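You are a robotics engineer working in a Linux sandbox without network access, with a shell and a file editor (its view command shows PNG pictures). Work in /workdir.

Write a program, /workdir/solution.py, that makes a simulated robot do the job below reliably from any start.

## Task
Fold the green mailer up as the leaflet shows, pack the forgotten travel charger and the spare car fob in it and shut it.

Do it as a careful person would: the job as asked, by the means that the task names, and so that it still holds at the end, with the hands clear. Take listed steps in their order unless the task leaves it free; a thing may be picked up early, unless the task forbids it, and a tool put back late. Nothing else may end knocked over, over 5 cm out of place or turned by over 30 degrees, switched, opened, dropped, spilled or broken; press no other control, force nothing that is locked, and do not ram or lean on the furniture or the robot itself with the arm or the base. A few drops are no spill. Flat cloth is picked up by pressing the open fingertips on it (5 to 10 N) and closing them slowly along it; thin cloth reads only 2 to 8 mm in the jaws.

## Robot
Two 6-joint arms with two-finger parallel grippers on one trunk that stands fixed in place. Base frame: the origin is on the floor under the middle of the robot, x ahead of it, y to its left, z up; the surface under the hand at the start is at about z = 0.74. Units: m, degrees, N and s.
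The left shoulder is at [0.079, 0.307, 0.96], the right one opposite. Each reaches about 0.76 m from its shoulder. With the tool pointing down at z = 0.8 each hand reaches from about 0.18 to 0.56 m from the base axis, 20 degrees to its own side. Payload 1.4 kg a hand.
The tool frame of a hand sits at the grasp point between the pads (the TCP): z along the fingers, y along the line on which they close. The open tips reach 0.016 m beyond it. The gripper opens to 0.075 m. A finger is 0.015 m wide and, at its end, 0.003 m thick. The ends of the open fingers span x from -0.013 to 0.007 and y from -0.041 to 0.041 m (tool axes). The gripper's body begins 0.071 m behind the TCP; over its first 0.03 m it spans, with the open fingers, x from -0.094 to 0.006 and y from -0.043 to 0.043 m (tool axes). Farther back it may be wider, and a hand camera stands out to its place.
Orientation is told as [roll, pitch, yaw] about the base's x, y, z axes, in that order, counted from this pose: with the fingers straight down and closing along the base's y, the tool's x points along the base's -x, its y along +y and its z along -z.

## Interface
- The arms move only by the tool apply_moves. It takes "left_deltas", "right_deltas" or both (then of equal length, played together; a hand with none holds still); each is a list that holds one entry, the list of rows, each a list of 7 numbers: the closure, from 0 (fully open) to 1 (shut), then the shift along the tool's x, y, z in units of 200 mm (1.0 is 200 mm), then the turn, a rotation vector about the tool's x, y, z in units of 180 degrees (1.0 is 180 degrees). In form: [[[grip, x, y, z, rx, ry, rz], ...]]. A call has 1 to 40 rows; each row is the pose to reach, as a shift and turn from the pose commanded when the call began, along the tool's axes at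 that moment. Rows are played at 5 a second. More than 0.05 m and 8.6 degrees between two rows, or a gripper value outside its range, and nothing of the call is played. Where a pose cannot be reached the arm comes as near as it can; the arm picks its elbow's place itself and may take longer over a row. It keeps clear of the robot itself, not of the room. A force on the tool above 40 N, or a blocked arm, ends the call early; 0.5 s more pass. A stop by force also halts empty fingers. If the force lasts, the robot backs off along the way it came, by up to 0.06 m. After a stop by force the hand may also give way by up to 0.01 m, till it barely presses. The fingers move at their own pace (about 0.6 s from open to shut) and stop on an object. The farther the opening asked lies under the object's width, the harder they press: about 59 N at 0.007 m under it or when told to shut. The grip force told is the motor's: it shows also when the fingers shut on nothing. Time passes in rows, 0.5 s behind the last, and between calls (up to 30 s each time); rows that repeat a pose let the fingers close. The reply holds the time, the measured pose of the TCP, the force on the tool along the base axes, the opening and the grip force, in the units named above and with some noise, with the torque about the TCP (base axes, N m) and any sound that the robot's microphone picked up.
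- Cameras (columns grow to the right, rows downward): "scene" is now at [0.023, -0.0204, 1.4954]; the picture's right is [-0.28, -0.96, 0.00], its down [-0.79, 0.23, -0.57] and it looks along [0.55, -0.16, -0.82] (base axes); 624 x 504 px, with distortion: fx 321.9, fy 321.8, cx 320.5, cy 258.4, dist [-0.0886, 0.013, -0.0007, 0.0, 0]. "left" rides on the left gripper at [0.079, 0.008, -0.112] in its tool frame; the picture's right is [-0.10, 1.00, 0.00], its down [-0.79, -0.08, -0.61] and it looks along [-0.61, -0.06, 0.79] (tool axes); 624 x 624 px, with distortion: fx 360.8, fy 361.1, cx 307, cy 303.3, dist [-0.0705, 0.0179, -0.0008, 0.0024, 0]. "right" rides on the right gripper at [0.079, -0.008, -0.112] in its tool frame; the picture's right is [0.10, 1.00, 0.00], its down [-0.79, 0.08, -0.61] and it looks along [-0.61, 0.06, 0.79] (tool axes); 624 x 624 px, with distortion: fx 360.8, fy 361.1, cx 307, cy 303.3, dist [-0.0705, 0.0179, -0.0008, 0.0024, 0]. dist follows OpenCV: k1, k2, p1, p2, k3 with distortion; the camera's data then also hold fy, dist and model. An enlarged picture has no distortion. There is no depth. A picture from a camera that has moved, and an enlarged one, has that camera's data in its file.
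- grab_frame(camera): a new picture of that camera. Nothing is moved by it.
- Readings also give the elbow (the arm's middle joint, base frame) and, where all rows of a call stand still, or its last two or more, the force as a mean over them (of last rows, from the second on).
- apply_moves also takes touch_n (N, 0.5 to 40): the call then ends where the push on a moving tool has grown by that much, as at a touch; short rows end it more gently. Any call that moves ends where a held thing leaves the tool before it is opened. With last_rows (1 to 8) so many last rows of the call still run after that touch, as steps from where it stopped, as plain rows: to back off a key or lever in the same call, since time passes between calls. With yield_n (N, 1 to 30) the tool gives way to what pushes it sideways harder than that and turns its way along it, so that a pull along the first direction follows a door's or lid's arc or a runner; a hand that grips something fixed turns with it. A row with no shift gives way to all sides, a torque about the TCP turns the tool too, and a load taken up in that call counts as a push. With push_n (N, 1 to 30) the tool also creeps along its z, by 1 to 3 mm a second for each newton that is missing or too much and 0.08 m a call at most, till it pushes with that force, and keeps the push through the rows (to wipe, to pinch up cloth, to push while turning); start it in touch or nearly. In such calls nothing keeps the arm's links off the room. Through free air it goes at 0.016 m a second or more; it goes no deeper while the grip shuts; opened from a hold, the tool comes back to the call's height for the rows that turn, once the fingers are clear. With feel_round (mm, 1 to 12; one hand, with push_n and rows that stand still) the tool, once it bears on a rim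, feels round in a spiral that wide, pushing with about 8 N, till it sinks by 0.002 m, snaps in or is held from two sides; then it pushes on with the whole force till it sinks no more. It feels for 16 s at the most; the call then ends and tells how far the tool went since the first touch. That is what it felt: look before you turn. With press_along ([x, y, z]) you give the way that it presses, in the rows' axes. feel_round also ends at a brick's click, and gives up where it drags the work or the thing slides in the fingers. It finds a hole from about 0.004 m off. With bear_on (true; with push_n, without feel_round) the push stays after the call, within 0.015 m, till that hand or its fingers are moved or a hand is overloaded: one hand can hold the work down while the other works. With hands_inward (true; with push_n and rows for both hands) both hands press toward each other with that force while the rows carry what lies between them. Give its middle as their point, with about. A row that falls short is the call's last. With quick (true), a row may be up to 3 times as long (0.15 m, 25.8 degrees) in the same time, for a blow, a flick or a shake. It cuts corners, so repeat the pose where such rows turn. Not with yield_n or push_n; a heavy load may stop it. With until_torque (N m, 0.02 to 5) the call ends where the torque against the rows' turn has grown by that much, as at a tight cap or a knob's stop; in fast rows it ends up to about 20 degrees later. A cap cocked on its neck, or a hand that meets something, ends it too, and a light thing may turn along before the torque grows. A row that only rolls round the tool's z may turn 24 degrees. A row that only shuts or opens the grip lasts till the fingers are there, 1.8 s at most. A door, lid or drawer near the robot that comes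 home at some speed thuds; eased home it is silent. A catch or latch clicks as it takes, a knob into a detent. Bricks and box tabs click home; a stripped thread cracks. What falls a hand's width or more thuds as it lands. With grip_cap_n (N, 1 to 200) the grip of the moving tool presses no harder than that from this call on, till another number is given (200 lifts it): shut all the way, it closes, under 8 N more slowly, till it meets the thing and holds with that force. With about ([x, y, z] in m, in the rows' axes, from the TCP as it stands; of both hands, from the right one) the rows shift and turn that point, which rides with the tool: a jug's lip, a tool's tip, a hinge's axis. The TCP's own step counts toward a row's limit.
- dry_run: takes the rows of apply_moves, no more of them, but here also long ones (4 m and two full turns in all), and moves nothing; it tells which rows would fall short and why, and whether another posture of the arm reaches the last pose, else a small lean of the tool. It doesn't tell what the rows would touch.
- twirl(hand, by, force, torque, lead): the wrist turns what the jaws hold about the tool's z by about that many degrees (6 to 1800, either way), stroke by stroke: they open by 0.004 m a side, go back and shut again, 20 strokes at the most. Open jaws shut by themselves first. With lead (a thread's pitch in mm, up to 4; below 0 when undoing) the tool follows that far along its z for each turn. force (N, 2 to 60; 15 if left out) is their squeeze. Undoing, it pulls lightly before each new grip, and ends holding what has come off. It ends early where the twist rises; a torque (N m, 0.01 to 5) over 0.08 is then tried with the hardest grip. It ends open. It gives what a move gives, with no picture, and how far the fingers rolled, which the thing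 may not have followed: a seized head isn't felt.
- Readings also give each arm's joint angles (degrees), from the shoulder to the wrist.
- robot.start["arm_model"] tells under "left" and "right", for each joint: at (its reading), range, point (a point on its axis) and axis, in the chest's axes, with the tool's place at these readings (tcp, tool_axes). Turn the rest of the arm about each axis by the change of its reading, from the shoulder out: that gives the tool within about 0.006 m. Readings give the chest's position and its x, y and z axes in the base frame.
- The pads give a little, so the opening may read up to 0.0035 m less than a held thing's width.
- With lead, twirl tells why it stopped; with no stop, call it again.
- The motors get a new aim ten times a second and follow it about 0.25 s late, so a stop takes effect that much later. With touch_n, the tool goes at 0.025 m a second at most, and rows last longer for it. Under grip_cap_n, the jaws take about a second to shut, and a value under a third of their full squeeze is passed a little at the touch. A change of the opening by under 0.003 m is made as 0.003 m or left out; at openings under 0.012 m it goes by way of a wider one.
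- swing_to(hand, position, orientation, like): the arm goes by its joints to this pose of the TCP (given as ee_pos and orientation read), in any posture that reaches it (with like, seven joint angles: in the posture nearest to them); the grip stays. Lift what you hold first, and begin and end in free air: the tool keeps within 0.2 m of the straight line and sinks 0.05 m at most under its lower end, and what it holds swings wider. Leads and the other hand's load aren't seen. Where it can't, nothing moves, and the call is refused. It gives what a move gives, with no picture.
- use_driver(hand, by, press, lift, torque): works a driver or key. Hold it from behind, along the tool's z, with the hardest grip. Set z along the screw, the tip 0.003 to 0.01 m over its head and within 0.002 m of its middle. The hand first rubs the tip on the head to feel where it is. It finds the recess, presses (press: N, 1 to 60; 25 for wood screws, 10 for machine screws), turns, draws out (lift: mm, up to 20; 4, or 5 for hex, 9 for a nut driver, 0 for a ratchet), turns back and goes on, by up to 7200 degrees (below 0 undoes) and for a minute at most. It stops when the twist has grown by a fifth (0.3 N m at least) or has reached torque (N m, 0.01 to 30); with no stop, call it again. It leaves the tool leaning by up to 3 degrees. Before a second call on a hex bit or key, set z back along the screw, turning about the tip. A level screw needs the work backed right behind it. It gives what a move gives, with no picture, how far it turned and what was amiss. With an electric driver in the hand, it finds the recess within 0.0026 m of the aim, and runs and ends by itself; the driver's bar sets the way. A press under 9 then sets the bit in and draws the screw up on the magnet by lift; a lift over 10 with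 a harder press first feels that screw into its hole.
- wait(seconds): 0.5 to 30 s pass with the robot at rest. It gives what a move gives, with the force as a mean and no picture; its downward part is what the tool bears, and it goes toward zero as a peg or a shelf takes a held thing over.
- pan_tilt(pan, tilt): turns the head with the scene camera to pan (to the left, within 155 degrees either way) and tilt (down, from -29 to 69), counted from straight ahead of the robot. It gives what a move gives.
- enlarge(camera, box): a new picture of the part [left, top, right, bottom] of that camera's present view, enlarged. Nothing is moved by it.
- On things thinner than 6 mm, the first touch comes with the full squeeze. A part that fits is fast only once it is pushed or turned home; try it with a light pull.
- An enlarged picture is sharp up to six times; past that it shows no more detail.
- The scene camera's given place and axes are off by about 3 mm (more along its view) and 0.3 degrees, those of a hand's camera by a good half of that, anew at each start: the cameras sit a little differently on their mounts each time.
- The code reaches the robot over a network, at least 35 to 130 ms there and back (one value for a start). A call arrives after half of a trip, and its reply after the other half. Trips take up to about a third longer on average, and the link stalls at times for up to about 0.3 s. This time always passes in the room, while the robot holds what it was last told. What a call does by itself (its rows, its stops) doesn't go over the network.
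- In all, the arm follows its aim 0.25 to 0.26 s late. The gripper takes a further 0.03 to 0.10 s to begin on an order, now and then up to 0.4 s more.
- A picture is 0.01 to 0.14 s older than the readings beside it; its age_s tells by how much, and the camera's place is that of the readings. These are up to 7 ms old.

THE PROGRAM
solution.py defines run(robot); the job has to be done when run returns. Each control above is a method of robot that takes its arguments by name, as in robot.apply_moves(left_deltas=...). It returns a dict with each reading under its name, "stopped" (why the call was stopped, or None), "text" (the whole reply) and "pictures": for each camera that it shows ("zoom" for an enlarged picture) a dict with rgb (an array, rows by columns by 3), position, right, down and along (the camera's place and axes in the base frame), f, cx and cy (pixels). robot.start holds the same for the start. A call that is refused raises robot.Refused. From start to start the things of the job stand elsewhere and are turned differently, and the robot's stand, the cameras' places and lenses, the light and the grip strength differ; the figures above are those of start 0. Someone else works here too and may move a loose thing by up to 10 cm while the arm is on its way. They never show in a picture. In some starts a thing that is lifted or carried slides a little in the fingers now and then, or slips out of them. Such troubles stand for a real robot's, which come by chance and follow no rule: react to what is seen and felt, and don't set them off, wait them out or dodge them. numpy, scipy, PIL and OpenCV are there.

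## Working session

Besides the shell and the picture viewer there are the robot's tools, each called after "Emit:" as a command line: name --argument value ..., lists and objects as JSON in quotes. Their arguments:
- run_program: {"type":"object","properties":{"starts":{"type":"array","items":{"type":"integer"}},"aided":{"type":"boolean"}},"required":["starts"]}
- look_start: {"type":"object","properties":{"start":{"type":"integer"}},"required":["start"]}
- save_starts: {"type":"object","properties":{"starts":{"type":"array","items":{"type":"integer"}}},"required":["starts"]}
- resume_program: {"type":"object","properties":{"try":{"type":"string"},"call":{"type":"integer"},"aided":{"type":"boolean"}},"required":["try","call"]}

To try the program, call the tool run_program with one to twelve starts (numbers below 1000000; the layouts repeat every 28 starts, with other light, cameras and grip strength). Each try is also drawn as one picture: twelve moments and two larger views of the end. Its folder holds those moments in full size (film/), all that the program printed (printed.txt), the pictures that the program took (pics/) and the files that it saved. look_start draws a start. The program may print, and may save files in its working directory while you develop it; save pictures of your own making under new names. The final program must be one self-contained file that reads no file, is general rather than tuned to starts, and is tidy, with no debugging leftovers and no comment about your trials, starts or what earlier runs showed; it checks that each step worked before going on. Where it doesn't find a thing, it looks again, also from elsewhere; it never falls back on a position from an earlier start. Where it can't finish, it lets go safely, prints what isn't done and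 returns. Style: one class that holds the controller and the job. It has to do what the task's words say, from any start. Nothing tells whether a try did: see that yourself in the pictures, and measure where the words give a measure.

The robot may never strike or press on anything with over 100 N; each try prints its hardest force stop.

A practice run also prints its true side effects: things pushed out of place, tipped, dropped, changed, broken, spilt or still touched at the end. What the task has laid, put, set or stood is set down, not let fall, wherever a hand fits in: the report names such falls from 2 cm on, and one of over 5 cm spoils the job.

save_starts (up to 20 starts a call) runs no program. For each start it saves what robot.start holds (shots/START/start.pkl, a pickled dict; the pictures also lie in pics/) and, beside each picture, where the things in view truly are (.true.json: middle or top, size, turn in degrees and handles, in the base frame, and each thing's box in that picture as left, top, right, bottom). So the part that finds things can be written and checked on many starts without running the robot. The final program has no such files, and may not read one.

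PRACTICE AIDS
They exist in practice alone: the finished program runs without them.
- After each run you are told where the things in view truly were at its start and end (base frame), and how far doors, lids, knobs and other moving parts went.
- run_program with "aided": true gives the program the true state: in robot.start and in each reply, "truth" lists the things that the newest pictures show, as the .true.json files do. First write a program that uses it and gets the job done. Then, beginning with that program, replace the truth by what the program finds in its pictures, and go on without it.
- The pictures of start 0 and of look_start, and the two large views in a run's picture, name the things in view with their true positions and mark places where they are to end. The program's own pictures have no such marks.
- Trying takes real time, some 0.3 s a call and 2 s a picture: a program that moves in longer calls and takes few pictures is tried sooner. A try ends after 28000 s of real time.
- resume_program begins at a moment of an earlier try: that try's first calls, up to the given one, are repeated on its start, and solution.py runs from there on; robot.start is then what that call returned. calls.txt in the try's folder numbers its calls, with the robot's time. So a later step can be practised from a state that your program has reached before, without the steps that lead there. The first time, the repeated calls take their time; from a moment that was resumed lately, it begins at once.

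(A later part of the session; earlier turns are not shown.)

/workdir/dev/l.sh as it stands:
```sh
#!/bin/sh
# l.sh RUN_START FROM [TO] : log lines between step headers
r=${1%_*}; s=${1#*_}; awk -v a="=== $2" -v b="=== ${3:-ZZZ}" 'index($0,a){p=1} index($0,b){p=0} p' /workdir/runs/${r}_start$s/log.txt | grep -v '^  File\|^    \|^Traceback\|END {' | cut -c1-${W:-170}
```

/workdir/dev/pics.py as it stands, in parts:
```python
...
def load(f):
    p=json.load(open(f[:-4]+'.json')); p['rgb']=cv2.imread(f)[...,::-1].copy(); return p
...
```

```bash
cd /workdir && cat src/a_head.py | sed -n '1,183p'
```

```text
"""Fold the green mailer, pack the travel charger and the car fob in it and shut it.

Lengths are in mm, angles in degrees and forces in N. Paths are given in the mailer's frame (u to
its right, v toward the lid, z up from the table). Each is written for the right hand and is
mirrored when the left hand runs it.
"""
import re
from collections import namedtuple

import cv2
import numpy as np
from scipy.ndimage import map_coordinates
from scipy.optimize import least_squares
from scipy.spatial.transform import Rotation

HANDS = ("left", "right")
OTHER = {"left": "right", "right": "left"}
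SIDE = {"left": -1, "right": 1}
U, V, UP = np.eye(3)
TABLE = 740.0
AHEAD = {"x": 0.0, "y": 0.0, "yaw": -90.0}  # the frame of a mailer that faces the robot from its foot

TIP = 16.0  # the fingertips lie this far beyond the TCP
PALM = (6, 0, -71)  # the edge of the gripper's body between the fingers' roots, on the camera's side
OPEN = 75.0
FULL_GRIP, ITEM_GRIP, LIGHT_GRIP = 200, 25, 8
HEAD_TILT = 60
JOINTS = [0, 1, 3, 4, 5, 6]  # the entries of a joint reading that belong to real joints
STIFFNESS = 1000 * np.array([75, 75, 70, 10.5, 11, 10])  # of these joints, in N mm per radian

CARD = 3.0
HALF_WIDTH, HALF_DEPTH, WALL, RIM, LID, TUCK = 96.2, 57.5, 67.1, 6.9, 111.7, 59.7
ITEMS = {"charger": (50, 42, 20), "fob": (74, 36, 17)}

# A waypoint: `point` of the tool is to be `at` a place and to push there with `force`.
Way = namedtuple("Way", "at axes gap point force", defaults=(0.0, (0, 0, TIP), (0, 0, 0)))
Hold = namedtuple("Hold", "hand part way frame")
Step = namedtuple("Step", "what action ranges test tries", defaults=({}, None, 3))

# Poses (u, v, z and the arguments of `tool`) from which the hands' cameras look at the flat mailer.
FIRST_SIGHTS = ((140, 380, 84, -60), (140, 400, 84, 0), (160, 380, 84, -90, 0, 35), (120, 420, 104, -50, 25),
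                (140, 320, 84, -100))
SECOND_SIGHTS = ((200, 390, 70, -90, 0, 55), (170, 400, 120, 0, 30), (110, 380, 110, -90, 25))


def vec(*values):
    return np.array(values, float)


def unit(vector):
    return vector / np.maximum(np.linalg.norm(vector, axis=-1, keepdims=True), 1e-9)


def wrap(angle):
    return (angle + 180) % 360 - 180


def heading(angle):
    return vec(np.cos(np.radians(angle)), np.sin(np.radians(angle)), 0)


def bearing(vector):
    return np.degrees(np.arctan2(vector[1], vector[0]))


def spin(axis, angle=1.0):
    """The matrix that turns about `axis` by `angle` times the axis' length."""
    return cv2.Rodrigues(np.radians(angle) * np.asarray(axis, float))[0]


def turn_of(matrix):
    return np.degrees(Rotation.from_matrix(matrix).as_rotvec())


def tool(camera, lean=0.0, tilt=0.0, toward=0.0):
    """Fingers down with the camera on bearing `camera`; the hand leans toward the camera by
    `lean` and then toward the bearing `toward` by `tilt`."""
    upright = np.column_stack([heading(camera), heading(camera - 90), -UP])
    return spin(heading(toward + 90), tilt) @ spin(heading(camera + 90), lean) @ upright


def shifted(way, *offset):
    """The waypoint moved by an offset and without its push."""
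    return way._replace(at=way.at + vec(*offset), force=(0, 0, 0))


def backed(way, distance):
    """The waypoint drawn back along the fingers."""
    return shifted(way, *(-distance * way.axes[:, 2]))


def turned(way, matrix, centre):
    return way._replace(at=matrix @ (way.at - vec(*centre)) + centre, axes=matrix @ way.axes)


def mirrored(way):
    world, hand = vec(-1, 1, 1), vec(1, -1, 1)
    return Way(world * way.at, world[:, None] * way.axes * hand, way.gap, hand * way.point,
               world * way.force)


def along_chain(direction, hinge, lengths, angles, distance):
    """The point at a distance along the outer face of panels that are folded up one after the other
    from a hinge of the base, and the inward normal there."""
    point, slope = hinge * direction + CARD / 2 * UP, 0.0
    for length, angle in zip((*lengths, np.inf), angles):
        slope += np.radians(angle)
        point = point + min(distance, length) * (np.cos(slope) * direction + np.sin(slope) * UP)
        distance -= length
        if distance <= 0:
            break
    inward = np.cos(slope) * UP - np.sin(slope) * direction
    return point - CARD / 2 * inward, inward


def sprung_back(bends):
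    """The angles at which creases come to rest after they have been bent this far."""
    return 0.6 * (vec(*bends) - 11)


def on_lid(way, back, lid, tuck=0.0):
    """A waypoint given for an upright back wall, lid and tuck flap, moved along with their creases."""
    for angle, height in ((tuck, WALL + LID), (lid, WALL), (back - 90, 0)):
        way = turned(way, spin(U, angle), (0, HALF_DEPTH, CARD / 2 + height))
    return way


def cut_pattern():
    """The mailer's panels: name -> (parent, point on the crease, direction away from it, outline)."""
    def both(half):
        return half + [(-u, v) for u, v in half[::-1]]

    panels = {
        "base": (None, None, None, both([(96.2, -57.5), (96.2, 57.5)])),
        "front": ("base", -57.5 * V, -V, both([(93, -123.1), (93, -57.5)])),
        "back": ("base", 57.5 * V, V, both([(93, 57.5), (93, 124.6)])),
        "lid": ("back", 124.6 * V, V, both([(84.8, 124.6), (84.8, 236.3)])),
        "tuck": ("lid", 236.3 * V, V, both([(80, 236.3), (80, 276), (77, 286), (70, 293), (60, 296)])),
    }
    ear = [(93, 60.5), (142.5, 60.5), (145.8, 64), (145.8, 107.5), (121, 121), (93, 122.5)]
    flaps = {
        "front ear": ("front", [(u, -v) for u, v in ear[::-1]]),
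        "back ear": ("back", ear),
        "wing": ("lid", [(84.8, 126.5), (95, 127.5), (105, 132), (115, 139.5), (125, 150), (134, 161),
                         (142.3, 173.5), (142.3, 208.5), (84.8, 228.5)]),
        "outer": ("base", [(96.2, -58.5), (163.3, -58.5), (163.3, 58.5), (96.2, 58.5)]),
        "rim": ("{} outer", [(163.3, -54.7), (170.2, -54.7), (170.2, 54.7), (163.3, 54.7)]),
        "inner": ("{} rim", [(170.2, -54.7), (234.5, -51.5), (234.5, 51.5), (170.2, 54.7)]),
    }
    for hand, sign in SIDE.items():
        for name, (parent, outline) in flaps.items():
            panels[f"{hand} {name}"] = (parent.format(hand), sign * outline[0][0] * U, sign * U,
                                        [(sign * u, v) for u, v in outline[::sign]])
    return {name: (*panel[:3], np.array([(u, v, 0.0) for u, v in panel[3]]))
            for name, panel in panels.items()}


PANELS = cut_pattern()
CREASES = [name for name in PANELS if name != "base"]
CAMERA_SHIFT, CAMERA_TURN = ("dx", "dy", "dz"), ("rx", "ry", "rz")
LABEL = np.array([(-58, 145, 0), (58, 145, 0), (58, 219, 0), (-58, 219, 0)]) - CARD / 2 * UP  # outside the lid

SHOULDER = vec(307, 79, 220)
REST = Way(vec(490, 290, 200), tool(-90))
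LID_CORNER = Way(vec(58, HALF_DEPTH, 164), tool(0, 45))
FRONT_WALL = Way(vec(30, -HALF_DEPTH, 43), tool(0, 35))
BEHIND_BOX = Way(vec(160, 100, 120), tool(0, 45))
SIDE_VIEW = Way(vec(186, -30, 258), tool(0, 42))

# The stages in which a side is rolled in. Each entry holds the angles of its parts, then the hand's tilt
# and lean, the gap of the jaws and their push.
SIDE_PARTS = ("outer", "rim", "inner")
ROLL = ((((15, 6, 6), 60, 0, 0, 0.3), ((35, 10, 10), 60, 10, 0, 0.5), ((55, 18, 15), 50, 26, 0, 0.7)),
        (((75, 28, 24), 35, 40, 35, 0.8), ((88, 38, 34), 20, 45, 75, 1)),
        (((90, 46, 44), 12, 46, 75, 1.1), ((90, 57, 55), 8, 47, 75, 1.3)),
        (((90, 68, 66), 4, 47, 55, 1.5), ((90, 80, 78), 0, 47, 32, 1.5)))
# The stages in which the tuck flap is pushed in: the angles of the lid and the flap, the finger's distance
# from the crease, its push and, where it is not fully open, the gap of the jaws.
TUCK_PUSHES = ((53, 72, 46, 1.4), (54, 83, 43, 2), (51, 97, 41, 2.7), (49, 112, 40, 3.3), (55, 113, 40, 3.4, 54),
               (61, 113, 40, 3.4, 52), (68, 112, 39, 3.4, 52))
DOUBLED = {"front ear": 90, "back ear": 90, "outer": 90, "rim": 82, "inner": 98}
```

```bash
cd /workdir && cat src/b_arms.py | sed -n '1,250p'
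```

```text
class MailerJob:
    """The two-arm controller, the eyes and the steps of the job."""

    def __init__(self, robot):
        self.robot = robot
        self.reading = robot.start
        self.arms = {hand: self.arm_model(robot.start, hand) for hand in HANDS}
        self.command = {hand: (*self.read_pose(hand), OPEN) for hand in HANDS}
        self.posture = {hand: self.arms[hand]["at"] for hand in HANDS}
        self.errors = {hand: np.zeros(15) for hand in HANDS}  # joints, stand, camera shift and turn
        self.sightings = {hand: [] for hand in HANDS}
        self.held = None  # the Hold by which one hand keeps the mailer in place for the other
        self.loads = {}  # hand -> the waypoint at which it took the item that it carries
        self.clicks = 0
        self.wood = {}
        self.marks = self.edge_marks()
        grid = np.meshgrid(np.arange(100, 900, 4.0), np.arange(-720, 720, 4.0), indexing="ij")
        self.cells = np.dstack([*grid, np.full_like(grid[0], TABLE)])
        self.overview = self.room = self.front_edge = self.back_limit = None
        self.mailer = self.goal = self.lid_hand = None
        self.rolled = set()  # the sides whose inner wall has been rolled in
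        self.fixed = set()  # the creases that are out of sight and no longer move

    # ------------------------------------------------------------------ arms

    def call(self, name, **arguments):
        try:
            reply = getattr(self.robot, name)(**arguments)
        except self.robot.Refused as refusal:
            raise RuntimeError(f"{name} was refused: {refusal}") from None
        if "left_ee_pos" in reply:
            self.reading = reply
        for line in reply.get("text", "").splitlines():
            if line.startswith("heard"):
                self.clicks += line.count("click")
        return reply

    @staticmethod
    def arm_model(start, hand):
        model = start["arm_model"][hand]
        chest_axes, chest = np.array(start["chest axes"]), vec(*start["chest position"])
        limits = np.array(model["range"], float)[JOINTS]
        limits[2, 1] -= 7  # a fully folded elbow brings the forearm onto the upper arm
        return {
            "at": np.array(model["at"])[JOINTS],
            "limits": limits,
            "points": 1000 * (np.array(model["point"])[JOINTS] @ chest_axes + chest),
            "axes": unit(np.array(model["axis"])[JOINTS] @ chest_axes),
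            "tcp": 1000 * (model["tcp"] @ chest_axes + chest),
            "tool": Rotation.from_matrix((model["tool_axes"] @ chest_axes).T).as_matrix(),
        }

    def forward(self, hand, joints):
        """The TCP, the tool's axes and the Jacobian (per radian) at these joint angles."""
        arm = self.arms[hand]
        turn, shift, points, axes = np.eye(3), np.zeros(3), [], []
        for point, axis, change in zip(arm["points"], arm["axes"], joints - arm["at"]):
            points.append(turn @ point + shift)
            axes.append(turn @ axis)
            step = spin(axis, change)
            shift, turn = shift + turn @ (point - step @ point), turn @ step
        tcp = turn @ arm["tcp"] + shift
        return tcp, turn @ arm["tool"], np.hstack([np.cross(axes, tcp - np.array(points)), axes]).T

    def inverse(self, hand, tcp, axes):
        """Joint angles for a pose, and how many degrees they keep from their limits (below 0: out of reach)."""
        weights = vec(1, 1, 1, 200, 200, 200)
        limits = self.arms[hand]["limits"]
        for joints in (self.posture[hand], vec(0, 30, 85, 40, 90, 0)):
            for _ in range(40):
                reached, reached_axes, jacobian = self.forward(hand, joints)
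                miss = weights * np.r_[tcp - reached, np.radians(turn_of(axes @ reached_axes.T))]
                if np.linalg.norm(miss) < 0.02:
                    break
                jacobian = weights[:, None] * jacobian
                step = np.degrees(np.linalg.solve(jacobian.T @ jacobian + 10 * np.eye(6), jacobian.T @ miss))
                joints = joints + step * min(1, 20 / np.abs(step).max())
            margin = min((joints - limits[:, 0]).min(), (limits[:, 1] - joints).min())
            if np.linalg.norm(miss) < 1 and margin > -10:
                return joints, margin
        return joints, -99

    def read_pose(self, hand):
        axes = Rotation.from_euler("xyz", self.reading[f"{hand}_orientation"], degrees=True).as_matrix()
        return 1000 * vec(*self.reading[f"{hand}_ee_pos"]), axes * (-1, 1, -1)

    def read_joints(self, hand):
        return self.inverse(hand, *self.read_pose(hand))[0]

    def width(self, hand):
        return 1000 * self.reading[f"{hand}_grip_width"]

    def site(self):
        """The mailer's frame, turned by quarter turns so that v points away from the robot."""
        return dict(self.mailer, yaw=(self.mailer["yaw"] + 45) % 90 - 135)

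    def placed(self, hand, way, frame=None):
        """A waypoint of a frame (the site's if none is given), told in the frame AHEAD."""
        frame = frame or self.site()
        turn = spin(UP, SIDE[hand] * wrap(frame["yaw"] + 90))
        return way._replace(at=turn @ way.at + (-SIDE[hand] * frame["y"], frame["x"], 0),
                            axes=turn @ way.axes, force=turn @ way.force)

    def plan(self, hand, way):
        """The joint angles to ask for so that the soft arm truly gets to a waypoint of the frame AHEAD
        and pushes as told there, and their margin to the limits."""
        way, to_base = mirrored(way) if hand == "left" else way, spin(UP, -90)
        axes, force = to_base @ way.axes, to_base @ way.force
        lever, errors = axes @ way.point, self.errors[hand]
        joints, margin = self.inverse(hand, to_base @ way.at + TABLE * UP - lever - errors[6:9], axes)
        torques = self.forward(hand, joints)[2].T @ np.r_[force, np.cross(lever, force)]
        joints = joints - errors[:6] + np.degrees(torques / STIFFNESS)
        limits = self.arms[hand]["limits"]
        return joints, margin if margin == -99 else min((joints - limits[:, 0]).min(),
                                                        (limits[:, 1] - joints).min())

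    def joints_for(self, hand, way):
        """The joint angles for a waypoint of the frame AHEAD. At the end of its reach the hand leans a little."""
        axis = unit(np.cross(SHOULDER - way.at, way.axes[:, 2]))
        for lean in (0, 4, -4, 8, -8, 12, -12, 16):
            joints, margin = self.plan(hand, way._replace(axes=spin(axis, lean) @ way.axes))
            if margin > 1:
                return joints
        raise RuntimeError(f"the {hand} hand cannot reach a place on its path")

    def where(self, hand, point=(0, 0, TIP), frame=None):
        """The waypoint at which the hand truly is."""
        errors, to_ahead = self.errors[hand], spin(UP, 90)
        tcp, axes, _ = self.forward(hand, self.read_joints(hand) + errors[:6])
        point = vec(*point) * (1, SIDE[hand], 1)
        way = Way(to_ahead @ (tcp + errors[6:9] + axes @ point - TABLE * UP), to_ahead @ axes,
                  self.command[hand][2], point)
        way = mirrored(way) if hand == "left" else way
        origin = self.placed(hand, Way(np.zeros(3), np.eye(3)), frame)
        return way._replace(at=(way.at - origin.at) @ origin.axes, axes=origin.axes.T @ way.axes)

    def move(self, paths, speed=180, frame=None, **manner):
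        """Runs the hands' paths together, waypoint for waypoint."""
        goals = {}
        for hand, path in paths.items():
            goals[hand] = []
            for way in path + path[-1:] * (max(map(len, paths.values())) - len(path)):
                joints = self.posture[hand] = self.joints_for(hand, self.placed(hand, way, frame))
                goals[hand].append((*self.forward(hand, joints)[:2], way.gap))
        self.play(goals, speed, **manner)

    def rows_through(self, goals, speed, glide):
        """Cuts the way through commanded poses (TCP, axes, gap) into rows. The jaws go to each pose's gap
        at once, or on the way there with `glide`."""
        rows = {hand: [self.command[hand]] for hand in goals}
        for leg in zip(*goals.values()):
            starts = [rows[hand][-1] for hand in goals]
            turns = [turn_of(start[1].T @ goal[1]) for start, goal in zip(starts, leg)]
            count = int(np.ceil(max(1, *(np.linalg.norm(turn) / min(8, speed / 10) for turn in turns),
                                    *(5 * np.linalg.norm(goal[0] - start[0]) / speed
                                      for start, goal in zip(starts, leg)))))
            for hand, start, goal, turn in zip(goals, starts, leg, turns):
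                rows[hand] += [(start[0] + share * (goal[0] - start[0]), start[1] @ spin(turn, share),
                                start[2] + (share if glide else 1) * (goal[2] - start[2]))
                               for share in np.arange(1, count + 1) / count]
        return {hand: rows[hand][1:] for hand in goals}

    def deltas(self, rows, count):
        """The first rows of each hand in the form that the robot takes."""
        arguments = {}
        for hand in rows:
            origin, axes, _ = self.command[hand]
            arguments[f"{hand}_deltas"] = [[
                np.r_[np.clip(1 - gap / OPEN, 0, 1), (tcp - origin) @ axes / 200,
                      turn_of(axes.T @ turn) / 180].tolist() for tcp, turn, gap in rows[hand][:count]]]
        return arguments

    def play(self, goals, speed, squeeze=FULL_GRIP, glide=False, partly=False):
        """Moves through commanded poses as far as they are in reach; with `partly` that is enough."""
        rows = self.rows_through(goals, speed, glide)
        while any(rows.values()):
            short = re.findall(r"fall short: rows? (\d+)", self.call("dry_run", **self.deltas(rows, 40))["text"])
            count = min(map(int, short), default=41) - 1
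            if count:
                reply = self.call("apply_moves", grip_cap_n=squeeze, **self.deltas(rows, count))
                for hand in goals:
                    last = rows[hand][:count][-1]
                    self.command[hand] = (*self.read_pose(hand), last[2]) if reply["stopped"] else last
                    del rows[hand][:count]
                if reply["stopped"]:
                    raise RuntimeError(f"a move was cut short: {reply['stopped']}")
            if short:
                if partly:
                    return
                raise RuntimeError("a pose on the way is out of reach")

    def wait(self, seconds):
        self.call("wait", seconds=seconds)

    def feel_table(self, hand, way):
        """Takes the height at which a fingertip bears on the table as that waypoint's true height."""
        self.errors[hand][8] -= np.clip(self.where(hand, way.point).at[2] - way.at[2], -6, 6)

    def stand_by(self, *hands, camera=0):
        """Brings hands that are in free air beside the mailer, out of the camera's way."""
        way = Way(vec(270, 375, 175), tool(camera, 30 + camera / 4.5))
        self.move({hand: [way] for hand in hands or HANDS}, 230, AHEAD)

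    def rest(self):
        """Brings both hands from free air to the sides, so that the whole table is in view."""
        self.move(dict.fromkeys(HANDS, [REST]), 230, AHEAD)

    def settle(self, hand):
        """Swings a hand to its rest, which also makes the commanded pose known exactly."""
        joints = self.posture[hand] = self.plan(hand, REST)[0]
        tcp, axes, _ = self.forward(hand, joints)
        orientation = Rotation.from_matrix(axes * (-1, 1, -1)).as_euler("xyz", degrees=True)
        self.call("swing_to", hand=hand, position=(tcp / 1000).tolist(), orientation=orientation.tolist(),
                  like=np.insert(joints, 2, 0).tolist())
        self.command[hand] = (tcp, axes, self.command[hand][2])

    def put_back(self, hand):
        """Sets an item that is still in the hand down where it was taken."""
        source, here = self.loads[hand], self.where(hand, frame=AHEAD)
        if self.width(hand) > 25:
            rise = 100 - here.at[2] if here.at[2] > 40 or here.at[0] < 120 else 0
            try:
                self.move({hand: [shifted(here, 0, 0, rise), shifted(source, 0, 0, 16 + rise)]}, 150, AHEAD, squeeze=ITEM_GRIP)
                self.set_down(hand, source, AHEAD)
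            except RuntimeError as trouble:
                print(f"while putting an item back, {trouble}")
        self.loads.pop(hand, None)

    def retreat(self, hand):
        """Takes the load off a hand, opens it, and draws it back along its fingers, up and aside."""
        def go(*poses):
            try:
                self.play({hand: poses}, 150, squeeze=LIGHT_GRIP, partly=True)
            except RuntimeError as trouble:
                print(f"while drawing back, {trouble}")
            return self.command[hand][0]

        (tcp, axes), gap = self.read_pose(hand), self.command[hand][2]
        go((tcp, axes, gap), (tcp, axes, gap))
        if gap < self.width(hand) - 1:
            gap = min(OPEN, self.width(hand) + 25)
        go(*[(tcp, axes, gap)] * 3)
        if abs(tcp[1]) < 250 or tcp[2] < TABLE + 160:
            x, y, z = go((tcp - 70 * axes[:, 2], axes, gap))
            x, y, z = go((vec(min(x, 430), y, max(z, TABLE + (275 if abs(y) < 190 else 130))), axes, gap))
            go((vec(max(x, 350), -SIDE[hand] * max(280, -SIDE[hand] * y), z), axes, gap))

    def withdraw(self):
        """Lets go and takes both hands, from wherever they are, back to their rest; a holding hand goes last."""
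        hands = (OTHER[self.held.hand], self.held.hand) if self.held else HANDS
```

```bash
cd /workdir && python3 - <<'X'
import pickle,glob,numpy as np
for s in (168,171,173,177,181,183,185,187,195):
    fs=sorted(glob.glob(f'runs/057_start{s}/state_*.pkl'),key=lambda f:int(f.split('_')[-1][:-4]))
    import sys; sys.path.insert(0,'.')
    import solution
    d=pickle.load(open(fs[-1],'rb'))
    r=d['reading']
    print(s,fs[-1].split('/')[-1],d['what'],r['left_joint angles'],r['right_joint angles'],np.round(d['errors']['left'][:6],1),np.round(d['errors']['right'][:6],1))
X
```

```text
168 state_458.pkl shut the lid [-3.2, 7.2, 0.0, 107.8, 63.0, 61.6, -94.5] [6.2, 11.1, 0.0, 102.4, 56.8, 92.6, 4.5] [-1.1  1.   1.5  1.8 -1.6 -0.8] [-0.6 -0.8  1.5 -0.8 -2.   0.9]
171 state_474.pkl shut the lid [-4.6, 12.7, 0.0, 102.5, 68.7, 58.7, -94.6] [5.3, 9.5, 0.0, 104.3, 55.3, 92.0, 7.1] [-0.2 -0.3  1.5 -2.2  1.3 -1.2] [-0.2 -0.7  0.5  1.4 -1.  -2. ]
173 state_490.pkl shut the lid [-6.6, 11.5, 0.0, 102.8, 67.8, 56.1, -94.8] [5.0, 9.1, 0.0, 104.7, 53.8, 91.0, 6.7] [ 1.6 -1.1  2.1 -0.2  3.9 -1.2] [-0.1 -1.   0.8  2.7 -0.4 -2. ]
177 state_492.pkl shut the lid [-3.6, 8.8, 0.0, 106.4, 64.0, 61.4, -93.7] [5.3, 10.3, 0.0, 103.1, 56.2, 90.8, 2.1] [-1.1 -0.9  1.2  3.4 -1.5 -2.2] [ 0.  -0.8  1.5 -0.1  0.2  3.3]
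181 state_585.pkl shut the lid [-4.5, 11.5, 0.0, 103.1, 67.5, 60.9, -95.1] [5.3, 12.5, 0.0, 101.3, 57.5, 89.8, 4.7] [-0.2 -0.9  0.7  0.9 -0.8 -0.8] [-0.2 -1.2  1.4 -1.5  0.8  0.4]
183 state_465.pkl shut the lid [-4.8, 8.9, 0.0, 106.2, 65.5, 58.3, -99.5] [3.9, 11.0, 0.0, 102.7, 57.3, 88.4, 6.8] [ 0.4 -1.   0.8  2.2  1.5  4.2] [ 0.2 -1.5  1.3 -0.7  2.1 -2.8]
185 state_493.pkl shut the lid [-5.1, 12.5, 0.0, 102.0, 68.5, 58.3, -94.0] [6.1, 11.4, 0.0, 101.5, 57.0, 92.8, 3.3] [-0.1 -0.5  1.4 -0.8  1.7 -2.4] [-0.7 -1.4  1.4  0.3 -2.1  2.1]
187 state_448.pkl shut the lid [-5.0, 13.5, 0.0, 100.3, 70.6, 59.0, -96.6] [4.3, 8.6, 0.0, 105.1, 54.0, 88.8, 7.4] [ 0.2 -1.9  1.6 -1.3  0.9  0.8] [ 0.2 -0.1  0.9  1.7  1.9 -3.3]
195 state_508.pkl shut the lid [-4.2, 11.7, 0.0, 102.5, 67.6, 59.4, -96.2] [5.3, 8.7, 0.0, 105.1, 54.0, 91.1, 5.7] [ 0.1 -0.8  0.7  0.9  0.6  1.2] [-0.4  0.2  1.2  1.  -0.4 -0.9]
```

```bash
cd /workdir && for f in runs/05[4-7]_start*/log.txt; do awk -v f=$f '/===/{s=$0} /fall short/{sub(/.*=== /,"",s); sub(/ \(wall.*/,"",s); m=$0; sub(/.*would fall short/,"",m); sub(/.*\(row [0-9]+: /,"",m); print substr(f,6,14), s, "::", substr(m,1,62)}' $f; done | sort | uniq -c | sort -k2 | cut -c1-170 | head -50
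```

```text
      1 054_start17/lo press the left tabs home :: joint 4 at its end (1 is at the shoulder); short by 0.017 m an
      2 054_start9/log press the left tabs home :: joint 4 at its end (1 is at the shoulder); short by 0.01 m and
      1 055_start118/l roll in the right side :: joint 4 at its end (1 is at the shoulder); short by 0.01 m and
      1 055_start119/l roll in the right side :: joint 4 at its end (1 is at the shoulder); short by 0.011 m an
      1 055_start119/l roll in the right side :: joint 4 at its end (1 is at the shoulder); short by 0.028 m an
      1 055_start124/l raise the front wall :: the arm would meet the robot's body; short by 0.022 m and 0.0 
      1 055_start124/l raise the front wall :: the arm would meet the robot's body; short by 0.023 m and 3.0 
      1 056_start161/l kink the front wall :: joint 4 at its end (1 is at the shoulder); short by 0.018 m an
      1 056_start162/l kink the front wall :: joint 4 at its end (1 is at the shoulder); short by 0.01 m and
      1 057_start181/l roll in the left side :: joint 4 at its end (1 is at the shoulder); short by 0.018 m an
      1 057_start181/l roll in the left side :: joint 4 at its end (1 is at the shoulder); short by 0.019 m an
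      1 057_start181/l roll in the left side :: joint 4 at its end (1 is at the shoulder); short by 0.027 m an
      1 057_start181/l shut the lid :: joint 4 at its end (1 is at the shoulder); short by 0.007 m an
      2 057_start181/l shut the lid :: joint 4 at its end (1 is at the shoulder); short by 0.009 m an
      4 057_start181/l shut the lid :: joint 4 at its end (1 is at the shoulder); short by 0.01 m and
      2 057_start181/l shut the lid :: joint 4 at its end (1 is at the shoulder); short by 0.028 m an
      2 057_start181/l shut the lid :: joint 4 at its end (1 is at the shoulder); short by 0.029 m an
      3 057_start181/l shut the lid :: the arm would meet the other arm; short by 0.01 m and 1.0 degr
      8 057_start181/l shut the lid :: the arm would meet the other arm; short by 0.012 m and 1.0 deg
      2 057_start194/l pack the charger :: the arm would meet the robot's body; short by 0.007 m and 0.0 
      1 057_start194/l pack the charger :: the arm would meet the robot's body; short by 0.008 m and 0.0 
      1 057_start194/l pack the charger :: the arm would meet the robot's body; short by 0.009 m and 0.0 
      1 057_start195/l kink the front wall :: joint 4 at its end (1 is at the shoulder); short by 0.007 m an
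```

```bash
cd /workdir && W=220 dev/l.sh 057_194 "clear the charger" "turn the flat" | head -30;  W=220 dev/l.sh 057_194 "pack the charger" | head -30; sed -n '95,212p' src/d_track.py
```

```text
[30 t31] === clear the charger out of the way (wall 69)
[32 t34]  l[490,290,200] e[-1,-2,0] F[-1,-2,0] r[490,290,200] e[-1,-1,-1] F[-2,2,-1] | 
[34 t34] item charger [384.4 506.7  21.8] err [  0.4 -12.3   0.8] 0.99
[35 t34] LOOK(0.2s) x395(+3.5) y51(-7.1) yaw-168(-0.6) 
[35 t34] === clear the fob out of the way (wall 76)
[37 t35]  l[490,290,200] e[-1,-2,0] F[0,0,-1] r[490,290,200] e[-1,-1,-1] F[0,1,-1] | 
[39 t35] item fob [ 505.1 -341.6   77. ] err [ 1.1 -6.6  1. ] 0.95
[41 t39]  r[356,502,108] e[0,-1,1] F[1,-1,1] | 
[42 t39] item fob [ 504.1 -352.9   75. ] err [  0.1 -17.9  -1. ] 0.89
[44 t42]  r[353,504,7] e[0,2,2] F[3,-1,-1] | 
[46 t44]  r[353,504,7] e[0,0,0] F[1,0,0] w35.4 |  fob[507, -336, 76, 9]
[48 t47]  r[336,568,23] e[0,-1,0] F[3,-2,-1] w35.4 |  fob[575, -328, -1, 22]
[50 t49]  r[336,568,7] e[0,-1,2] F[-1,0,2] w35.4 |  fob[575, -328, -2, 9]
[52 t51]  r[336,563,112] e[-1,0,-4] F[1,0,-1] | 
[54 t53]  l[490,290,200] e[0,-2,0] F[0,-1,0] r[490,290,200] e[-1,0,-2] F[0,1,0] | 
[56 t53] item fob [ 576.3 -333.7   -2. ] err [ 1.3 -5.7  0. ] 0.95
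[57 t53] LOOK(0.2s) x394(+3.5) y51(-7.2) yaw-168(-0.6) 
[321 t378] === pack the charger (wall 732)
[323 t381]  l[118,57,229] e[1,0,-3] F[-1,0,0] |  T8
[325 t382]  l[270,375,175] e[-1,1,0] F[3,0,0] | 
[326 t382] LOOK(0.2s) x400(+3.7) y-1(-6.3) yaw-90(+0.5) F88(-2) B90(+1) T8(-1)
[327 t382] packed? charger False [384. 519.  21.  10.]
[329 t386]  l[490,290,200] e[-1,0,1] F[-2,-1,-1] r[490,290,200] e[-1,0,0] F[0,0,0] | 
[331 t386] item charger [384.6 506.8  21.2] err [  0.6 -12.2   0.2] 0.99
[333 t388]  l[501,371,108] e[3,1,3] F[0,1,0] | 
[334 t388] item charger [386.6 513.3  20.5] err [ 2.6 -5.7 -0.5] 0.98
[336 t391]  l[513,387,7] e[0,-1,1] F[-1,0,1] |  charger[312, 460, 24, 10]
[338 t395]  l[513,387,7] e[0,0,0] F[0,-1,0] | 
[338 t395] WITHDRAW
RuntimeError: the jaws did not shut on the charger's sides
[355 t405] LOOK(0.2s) x400(+3.5) y-1(-6.2) yaw-90(+0.5) F88(-1) B90(+0) T8(-0)
[356 t405] packed? charger False [312. 460.  24.  10.]
[358 t407]  l[490,290,200] e[0,-2,0] F[-1,0,0] r[490,290,200] e[-1,0,0] F[-1,0,-1] | 
[360 t407] item charger [313.5 448.   23.8] err [  1.5 -12.   -0.2] 0.99
[362 t409]  l[442,300,108] e[0,-1,-1] F[1,0,0] | 
[363 t409] item charger [312.8 453.   23.2] err [ 0.8 -7.  -0.8] 0.99
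[364 t409]   !! left hand would fall short: row 4, 5, 6, 7, 8 (row 4: the arm would meet the robot's body; short by 0.009 m and 0.0 degrees; no clear posture reaches the last pose from here; it does with the tool tur
[365 t411]  l[453,313,7] e[-5,-9,55] F[2,0,1] | 
[365 t411] WITHDRAW
RuntimeError: a pose on the way is out of reach
[382 t421] LOOK(0.1s) x400(+3.6) y-1(-6.2) yaw-90(+0.5) F88(-1) B90(+0) T8(-0)
[383 t421] packed? charger False [312. 460.  24.  10.]
[385 t423]  l[490,290,200] e[-1,0,0] F[0,0,-1] r[490,290,200] e[-1,0,0] F[-1,0,0] | 
[387 t423] item charger [313.5 448.   23.8] err [  1.5 -12.   -0.2] 0.99
[389 t425]  l[442,300,108] e[1,-1,0] F[0,0,0] | 
[390 t425] item charger [313.8 453.3  23.2] err [ 1.8 -6.7 -0.8] 0.99
[391 t425]   !! left hand would fall short: row 4, 5, 6, 7, 8 (row 4: the arm would meet the robot's body; short by 0.008 m and 0.0 degrees; no clear posture reaches the last pose from here; it does with the tool tur

    # ------------------------------------------------------------------ handling the items

    def clearance(self):
        """How far each cell of the table is from where the mailer and the hands still have to go."""
        xs, ys = self.cells[..., 0] - self.goal["x"], np.abs(self.cells[..., 1])
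        needed = np.hypot(xs, ys) < 130
        if len(self.rolled) < 2:
            needed = (np.hypot(xs, (ys - 20).clip(0)) < 245) | ((np.abs(xs - 30) < 80) & (ys < 410))
        needed = needed.astype(np.uint8)
        for share in np.linspace(0, 1, 9):
            for outline in self.outlines(self.toward_goal(share)):
                cv2.fillPoly(needed, [((outline - self.cells[0, 0])[:, 1::-1] / 4).astype(np.int32)], 1)
        return 4 * cv2.distanceTransform(1 - needed, cv2.DIST_L2, 5)

    @staticmethod
    def hover(way):
        return shifted(backed(way, 30), 0, 0, 75)

    def grasp(self, hand, frame, lean=30, skew=0):
        """The waypoint in an item's frame at which a hand can take it by its long sides, or None."""
        options = []
        for camera in (skew, skew + 180):
            grip = Way(7 * UP, tool(camera, lean), OPEN)
            way = self.placed(hand, grip, frame)
            lens = way.at + way.axes @ (79, 0, -128)
            if lens[1] > 185 and min(self.plan(hand, w)[1] for w in (way, self.hover(way))) > 5:
                options.append((np.linalg.norm((lens - SHOULDER)[:2]), grip))
        return min(options, key=lambda option: option[0], default=(0, None))[1]

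    def take(self, hand, name, frame, grip):
        """Aims at an item with the hand's camera and grips it. Returns the waypoint of the grip."""
        self.move({hand: [self.hover(self.placed(hand, grip, frame))] * 3}, 230, AHEAD)
        frame, match = self.fit_item(self.hand_view(hand), name, frame, 8)
        if match < 0.65:
            raise RuntimeError(f"the {name} is no longer where it was seen")
        way = self.placed(hand, grip, frame)
        self.move({hand: [shifted(backed(way, 20), 0, 0, 20), backed(way, 20), way]}, 100, AHEAD)
        if self.where(hand, frame=AHEAD).at[2] > way.at[2] + 7:
            raise RuntimeError(f"the fingers did not get down beside the {name}")
        way = way._replace(gap=0)
        self.move({hand: [way]}, frame=AHEAD, squeeze=ITEM_GRIP)
        if min(abs(self.width(hand) + 1 - side) for side in ITEMS[name][:2] if side < 60) > 5:
            raise RuntimeError(f"the jaws did not shut on the {name}'s sides")
        self.loads[hand] = way
        return way

    def set_down(self, hand, way, frame):
        """Lowers the held item till it bears on what is under it, and lets go."""
        self.move({hand: [way._replace(force=-2 * UP)] * 2}, 60, frame, squeeze=ITEM_GRIP)
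        way = way._replace(gap=self.width(hand) + 11)
        self.move({hand: [way] * 3 + [shifted(way, 0, -5, 105)]}, 130, frame, squeeze=ITEM_GRIP)
        del self.loads[hand]

    def park(self, name, frame):
        """Carries an item low over the table to the nearest spot that is out of the way and easy to reach."""
        hands = sorted(HANDS, key=lambda hand: SIDE[hand] * (frame["y"] + 60))
        choices = ((hand, lean, skew) for hand in hands for skew in (0, -15, 15, -30, 30, -45, 45)
                   for lean in (30, 45, 10) if self.grasp(hand, frame, lean, skew))
        hand, lean, skew = next(choices, (None, 0, 0))
        if hand is None:
            raise RuntimeError(f"the {name} is out of reach")
        spots = self.cells[::3, ::3][(np.minimum(self.clearance() - 62, self.room - 55) > 0)[::3, ::3]]
        outward = spots[:, :2] - (SHOULDER[1], -SIDE[hand] * SHOULDER[0])
        distance = np.linalg.norm(outward, axis=1)
        cost = np.hypot(spots[:, 0] - frame["x"], spots[:, 1] - frame["y"]) + np.abs(distance - 400).clip(70)
        cost[(distance > 540) | (distance < 300) | (SIDE[hand] * spots[:, 1] > -150)] = np.inf
        places = ({"x": spots[k, 0], "y": spots[k, 1], "yaw": bearing(outward[k])}
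                  for k in np.argsort(cost)[:60] if np.isfinite(cost[k]))
        place = next((place for place in places if self.grasp(hand, place) and self.grasp(hand, place, lean)), None)
        if place is None:
            raise RuntimeError(f"there is no free spot for the {name}")
        source = self.take(hand, name, frame, self.grasp(hand, frame, lean, skew))
        target = self.placed(hand, self.grasp(hand, place, lean), place)._replace(gap=0)
        self.move({hand: [shifted(source, 0, 0, 16), shifted(target, 0, 0, 16)]}, 150, AHEAD, squeeze=ITEM_GRIP)
        self.set_down(hand, target, AHEAD)

    def make_handy(self, name):
        """Sees to it that an item lies out of the way and easy to take. Returns the hand for it and its frame."""
        for _ in range(3):
            frame = self.find_item(name)
            hand = "left" if frame["y"] > 0 else "right"
            cell = (vec(frame["y"], frame["x"]) - self.cells[0, 0, 1::-1]) / 4
            if self.sample(self.clearance(), cell[None], 99)[0] > 45 and self.grasp(hand, frame):
                return hand, frame
            self.park(name, frame)
        raise RuntimeError(f"the {name} does not stay out of the way")

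    def pack(self, name):
        """Sets an item on the box's floor, the charger to the left and the fob to the right."""
        self.release()
        if self.is_packed(name):
            return
        hand, frame = self.make_handy(name)
        source = self.take(hand, name, frame, self.grasp(hand, frame))
        place = Way(vec(31 * SIDE[hand] * (1 if name == "fob" else -1), 4, 10), tool(-90, 30))
        lifted, beside = shifted(source, 0, 0, 16), self.placed(hand, place._replace(at=vec(240, -25, 25)))
        aside = shifted(lifted, max(beside.at[0] - lifted.at[0], 0), 0, 0)
        self.move({hand: [lifted, aside, beside]}, 170, AHEAD, squeeze=ITEM_GRIP)
        self.look()
        self.move({hand: [place._replace(at=vec(160, -12, 25)), place._replace(at=vec(145, -8, 96)),
                          shifted(place, 0, -10, 86), shifted(place, 0, 0, 25)]}, 150, squeeze=ITEM_GRIP)
        self.set_down(hand, place, None)
        self.stand_by(hand)
        self.look()
        if not self.is_packed(name):
            raise RuntimeError(f"the {name} is not to be seen in the box")

    def is_packed(self, name):
        """Whether the item shows on the box's floor."""
        axes, origin = self.panel_frames(self.mailer)["base"]
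        floor = np.array([(u, v, 15) for u in range(-78, 79, 3) for v in range(-22, 50, 3)]) @ axes.T + origin
        view = self.enlarge(floor)
        pixels = self.project(view, floor)
        brightness = (self.sample(view["rgb"], pixels) / view["wood"]).max(axis=1)
        alike = (brightness > 0.6 if name == "charger" else brightness < 0.45) & (self.sample(view["green"], pixels) < 0.5)
        return 9 * alike.sum() > 0.36 * ITEMS[name][0] * ITEMS[name][1]
```

```bash
cd /workdir && W=200 dev/l.sh 057_195 "shut the lid" | sed -n '24,42p'; W=200 dev/l.sh 057_183 "shut the lid" | sed -n '28,50p'; grep -h "cal \|table dz" runs/057_start{195,173,183,177,168}/log.txt | cut -c1-170
```

```text
[549 t616]  l[0,-35,95] e[3,-3,-2] F[-1,-3,1] r[-10,64,48] e[0,0,0] F[4,0,0] |  x397 yaw-92 T116 charger[397, 29, 178, 13] fob[403, -33, 179, 11]
[552 t626]  l[150,-96,175] e[0,1,1] F[2,-2,0] r[-10,64,48] e[0,1,0] F[-1,0,1] | 
[554 t628]  r[160,100,120] e[1,0,-2] F[3,-1,-1] |  T67
[556 t631]  l[270,375,175] e[0,-2,0] F[-2,-1,-2] r[270,375,175] e[-1,1,0] F[2,0,0] | 
[557 t631] LOOK(2.3s) x393(-3.6) y-3(-0.6) yaw-92(+0.2) L44(+2) T52(-15)
[559 t635]  r[186,-30,258] e[2,-1,-1] F[-3,0,-2] | 
[562 t636]  r[270,375,175] e[-1,0,2] F[0,1,1] | 
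[562 t636] SIDE x393(-3.6) y-3(-0.6) yaw-92(+0.2) L44(+2) T66(-1)
[564 t639]  l[0,-71,140] e[0,0,2] F[1,0,0] | 
[566 t642]  r[-10,64,48] e[1,0,-2] F[4,2,-2] | 
[568 t643]  l[0,-69,133] e[1,-1,1] F[1,1,1] r[-10,64,48] e[1,-2,-2] F[5,1,-1] |  x395 fob[401, -33, 178, 11]
[570 t644]  l[0,-70,110] e[1,1,2] F[1,-1,1] r[-10,64,48] e[2,-4,-1] F[-3,-2,1] |  L51 T76 charger[395, 29, 177, 13]
[572 t645]  l[0,-64,102] e[1,1,1] F[-3,0,2] r[-10,64,48] e[2,-5,-1] F[-3,-2,0] |  L56 T82
[574 t646]  l[0,-54,103] e[1,-2,0] F[-3,1,1] r[-10,64,48] e[1,-5,-1] F[2,0,1] |  L54 T94
[576 t647]  l[0,-40,104] e[1,-2,2] F[-4,2,1] r[-10,64,48] e[2,-6,-1] F[1,0,1] |  L50 T113
[578 t648]  l[0,-42,93] e[0,5,4] F[0,-1,0] r[-10,64,48] e[1,-6,0] F[3,1,2] |  LW94 L52 T124
[580 t650]  l[0,-50,80] e[-1,10,6] F[-2,1,1] r[-10,64,48] e[1,-6,0] F[3,-1,0] |  L54 fob[399, -34, 178, 11]
[582 t651]  l[0,-56,66] e[-3,13,14] F[-1,0,2] r[-10,64,48] e[1,-5,0] F[4,0,1] |  T121
[584 t655]  l[150,-67,158] e[0,-1,1] F[2,1,1] r[-10,64,48] e[1,-1,0] F[-1,0,1] |  y1 yaw-94 L34 charger[395, 33, 175, 13] fob[398, -30, 176, 11]
[514 t617] LOOK(2.3s) x395(+3.4) y-8(-2.6) yaw-92(+0.1) L40(-5) T54(-13)
[516 t621]  r[186,-30,258] e[1,0,-1] F[0,-1,0] | 
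[519 t622]  r[270,375,175] e[-1,1,4] F[-2,0,0] | 
[519 t622] SIDE x395(+3.4) y-8(-2.6) yaw-92(+0.1) L47(+2) T66(-1)
[521 t625]  l[0,-75,133] e[-1,1,4] F[0,-1,1] | 
[523 t628]  r[-10,64,48] e[0,0,-2] F[5,2,-1] | 
[525 t629]  l[0,-72,126] e[-1,-2,3] F[-3,2,0] r[-10,64,48] e[1,-2,-3] F[1,0,0] | 
[527 t630]  l[0,-69,109] e[0,0,1] F[-1,0,1] r[-10,64,48] e[0,-2,-2] F[4,1,0] |  T76 L53
[529 t631]  l[0,-63,102] e[0,-1,0] F[-1,0,2] r[-10,64,48] e[1,-4,-2] F[1,-1,0] |  x390 T86 L55 fob[386, -42, 180, 11]
[531 t632]  l[0,-52,104] e[1,-3,-2] F[-3,0,1] r[-10,64,48] e[1,-5,-1] F[2,0,-1] |  T98 L52
[533 t634]  l[0,-39,106] e[1,-1,0] F[-4,1,1] r[-10,64,48] e[1,-5,-1] F[1,-2,2] |  T115 L48 charger[392, 26, 177, 13]
[535 t635]  l[0,-42,94] e[2,0,-1] F[-3,0,2] r[-10,64,48] e[1,-3,-1] F[7,0,1] |  x392 L56 charger[394, 26, 177, 13]
[537 t636]  l[0,-46,84] e[2,3,1] F[-2,0,2] w53.7 r[-10,64,48] e[1,-3,-1] F[4,0,1] |  L60
[539 t637]  l[0,-50,71] e[2,7,2] F[-3,1,2] w53.7 r[-10,64,48] e[1,-3,-1] F[5,0,0] |  L68
[541 t640]  l[150,-67,158] e[-1,1,0] F[2,-1,0] r[-10,64,48] e[1,0,-1] F[-1,0,0] |  T105 L65 fob[388, -43, 179, 11]
[543 t643]  r[160,100,120] e[1,1,-3] F[-1,0,0] | 
[545 t644]  l[270,375,175] e[-2,0,-1] F[-3,0,-2] r[270,375,175] e[1,1,1] F[2,0,0] | 
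[546 t644] LOOK(2.5s) x396(+3.1) y-8(-2.4) yaw-94(-0.6) L69(+4) T100(-5)
[548 t649]  r[186,-30,258] e[0,-2,-1] F[-1,0,0] | 
[551 t650]  r[270,375,175] e[-2,0,4] F[1,0,1] | 
[551 t650] SIDE x396(+3.1) y-8(-2.4) yaw-94(-0.6) L67(+1) T105(+0)
[553 t653]  l[0,-11,131] e[0,-1,-1] F[-1,1,0] | 
[555 t656]  l[0,-31,72] e[2,0,-1] F[0,0,10] |  T88 L91
[29 t29] cal left [-0.1  0.2  0.   0.6  0.7  1.  -2.2 -1.9 -0.8 -0.4 -0.1  0.2  0.1 -0.  -0. ] misfit [0.4 0.7 0.3 0.7 0.6]
[29 t29] cal right [-0.1  1.3 -0.1  1.1 -0.3 -0.6  5.  -1.6  1.8 -0.9  0.4  0.6  0.  -0.  -0. ] misfit [1.1 0.5 0.5 0.4 0.6]
[104 t99] cal left [ 0.1 -0.8  0.7  0.9  0.6  1.2  0.8 -0.5 -3.  -1.5 -0.7  0.7  0.1  0.1  0. ] misfit [0.2 0.6 0.7 0.6 1.  0.6 0.6 1.4]
[104 t99] cal right [-0.4  0.2  1.2  1.  -0.4 -0.9  7.7  1.6  1.8 -2.6  0.5  1.4  0.1 -0.  -0. ] misfit [1.4 0.3 0.5 0.4 0.4 0.5 0.6 0.7]
[109 t103]   table dz 1.1
[138 t130]   table dz -0.4
[155 t148]   table dz 0.0
[172 t166]   table dz 0.3
[193 t190]   table dz -0.2
[221 t230]   table dz 1.1
[29 t32] cal left [ 1.4  0.3  0.2  0.3  4.1 -1.5 -1.4 -2.2  3.4  0.6  0.4 -0.6  0.1 -0.1 -0. ] misfit [0.5 0.2 0.6 0.6 2.2]
[29 t32] cal right [-0.6 -0.3  0.3  2.3 -0.4 -2.5  5.8  4.8 -1.  -0.4  1.  -0.9 -0.  -0.1 -0. ] misfit [1.2 0.7 1.1 1.4 1. ]
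[105 t104] cal left [ 1.6 -1.1  2.1 -0.2  3.9 -1.2  3.9 -4.2  3.2 -0.1  0.1 -0.   0.1 -0.2  0. ] misfit [0.5 0.4 0.8 0.7 2.3 1.5 0.9 0.7]
[105 t104] cal right [-0.1 -1.   0.8  2.7 -0.4 -2.   9.2  2.  -2.6 -0.5  0.9 -1.   0.  -0.1 -0. ] misfit [1.2 0.6 1.8 1.4 0.8 0.5 0.5 0.9]
[110 t108]   table dz -2.2
[127 t127]   table dz -1.7
[148 t151]   table dz 1.0
[176 t192]   table dz 0.3
[29 t32] cal left [ 0.2  0.1  0.2  1.8  1.6  4.  10.9 -0.3  2.4  0.   0.3  0.2 -0.  -0.  -0. ] misfit [0.4 0.2 0.4 0.5 0.4]
[29 t32] cal right [ 0.1 -0.7  0.5 -0.6  2.1 -2.9 -0.3  5.1 -0.3 -0.7  1.1  0.2 -0.1 -0.  -0.1] misfit [0.2 0.3 0.8 0.6 0.4]
[113 t120] cal left [ 0.4 -1.   0.8  2.2  1.5  4.2 14.   0.4 -1.4 -1.3 -0.1  1.2 -0.1  0.  -0. ] misfit [0.4 0.5 0.3 0.4 0.7 0.9 0.6 0.8]
[113 t120] cal right [ 0.2 -1.5  1.3 -0.7  2.1 -2.8  2.2  5.5 -1.4 -1.1  0.8  0.8 -0.1 -0.  -0. ] misfit [0.3 0.3 0.9 0.6 0.6 0.7 0.6 0.8]
[118 t124]   table dz -2.5
[135 t143]   table dz -2.7
[156 t167]   table dz 1.0
[184 t208]   table dz 1.4
[29 t31] cal left [-0.6  0.2  0.4  3.1 -1.3 -1.7 13.9  0.9 -0.1  0.2 -1.7  0.4  0.1  0.   0.1] misfit [0.7 0.5 0.9 0.4 0.8]
[29 t31] cal right [-0.1 -0.3  1.2 -0.3  0.3  3.2  2.6  0.6  0.9 -0.2  0.6  0.7  0.1 -0.  -0. ] misfit [0.2 0.5 0.5 0.4 0.2]
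[127 t115] cal left [-1.1 -0.9  1.2  3.4 -1.5 -2.2 16.2 -2.8 -2.4 -0.4 -2.   0.6 -0.1  0.   0.1] misfit [0.7 0.5 1.  0.4 0.8 0.6 0.6 0.7]
[127 t115] cal right [ 0.  -0.8  1.5 -0.1  0.2  3.3  4.3  0.2 -1.  -0.3  0.6  0.8  0.1 -0.  -0. ] misfit [0.3 0.6 0.4 0.5 0.2 0.6 0.6 1. ]
[132 t119]   table dz -1.9
[149 t138]   table dz 1.1
[170 t161]   table dz -0.2
[198 t200]   table dz 2.8
[29 t32] cal left [-1.   0.8  0.8  2.8 -1.6 -0.7 13.4  0.9 -1.2 -0.7 -0.1  0.7 -0.   0.1  0. ] misfit [0.3 0.4 0.6 0.3 0.4]
[29 t32] cal right [-0.8 -0.7  1.1 -0.6 -2.1  0.8  0.8 -1.3 -2.4  0.7  0.5 -0.1 -0.   0.1 -0. ] misfit [0.2 0.4 0.2 0.6 0.4]
[89 t89] cal left [-1.1  1.   1.5  1.8 -1.6 -0.8 13.8 -0.3  5.4 -0.6 -0.2  1.6 -0.1  0.2  0. ] misfit [0.3 0.5 0.6 0.6 0.4 1.1 0.6 0.6]
[89 t89] cal right [-0.6 -0.8  1.5 -0.8 -2.   0.9  2.1 -2.3 -3.   1.   0.4 -1.1 -0.1  0.  -0. ] misfit [0.3 0.5 0.4 0.3 0.4 0.4 0.7 0.7]
[94 t93]   table dz 2.4
[111 t112]   table dz 0.4
[128 t132]   table dz 1.7
[149 t156]   table dz 1.9
[177 t196]   table dz 0.7
```

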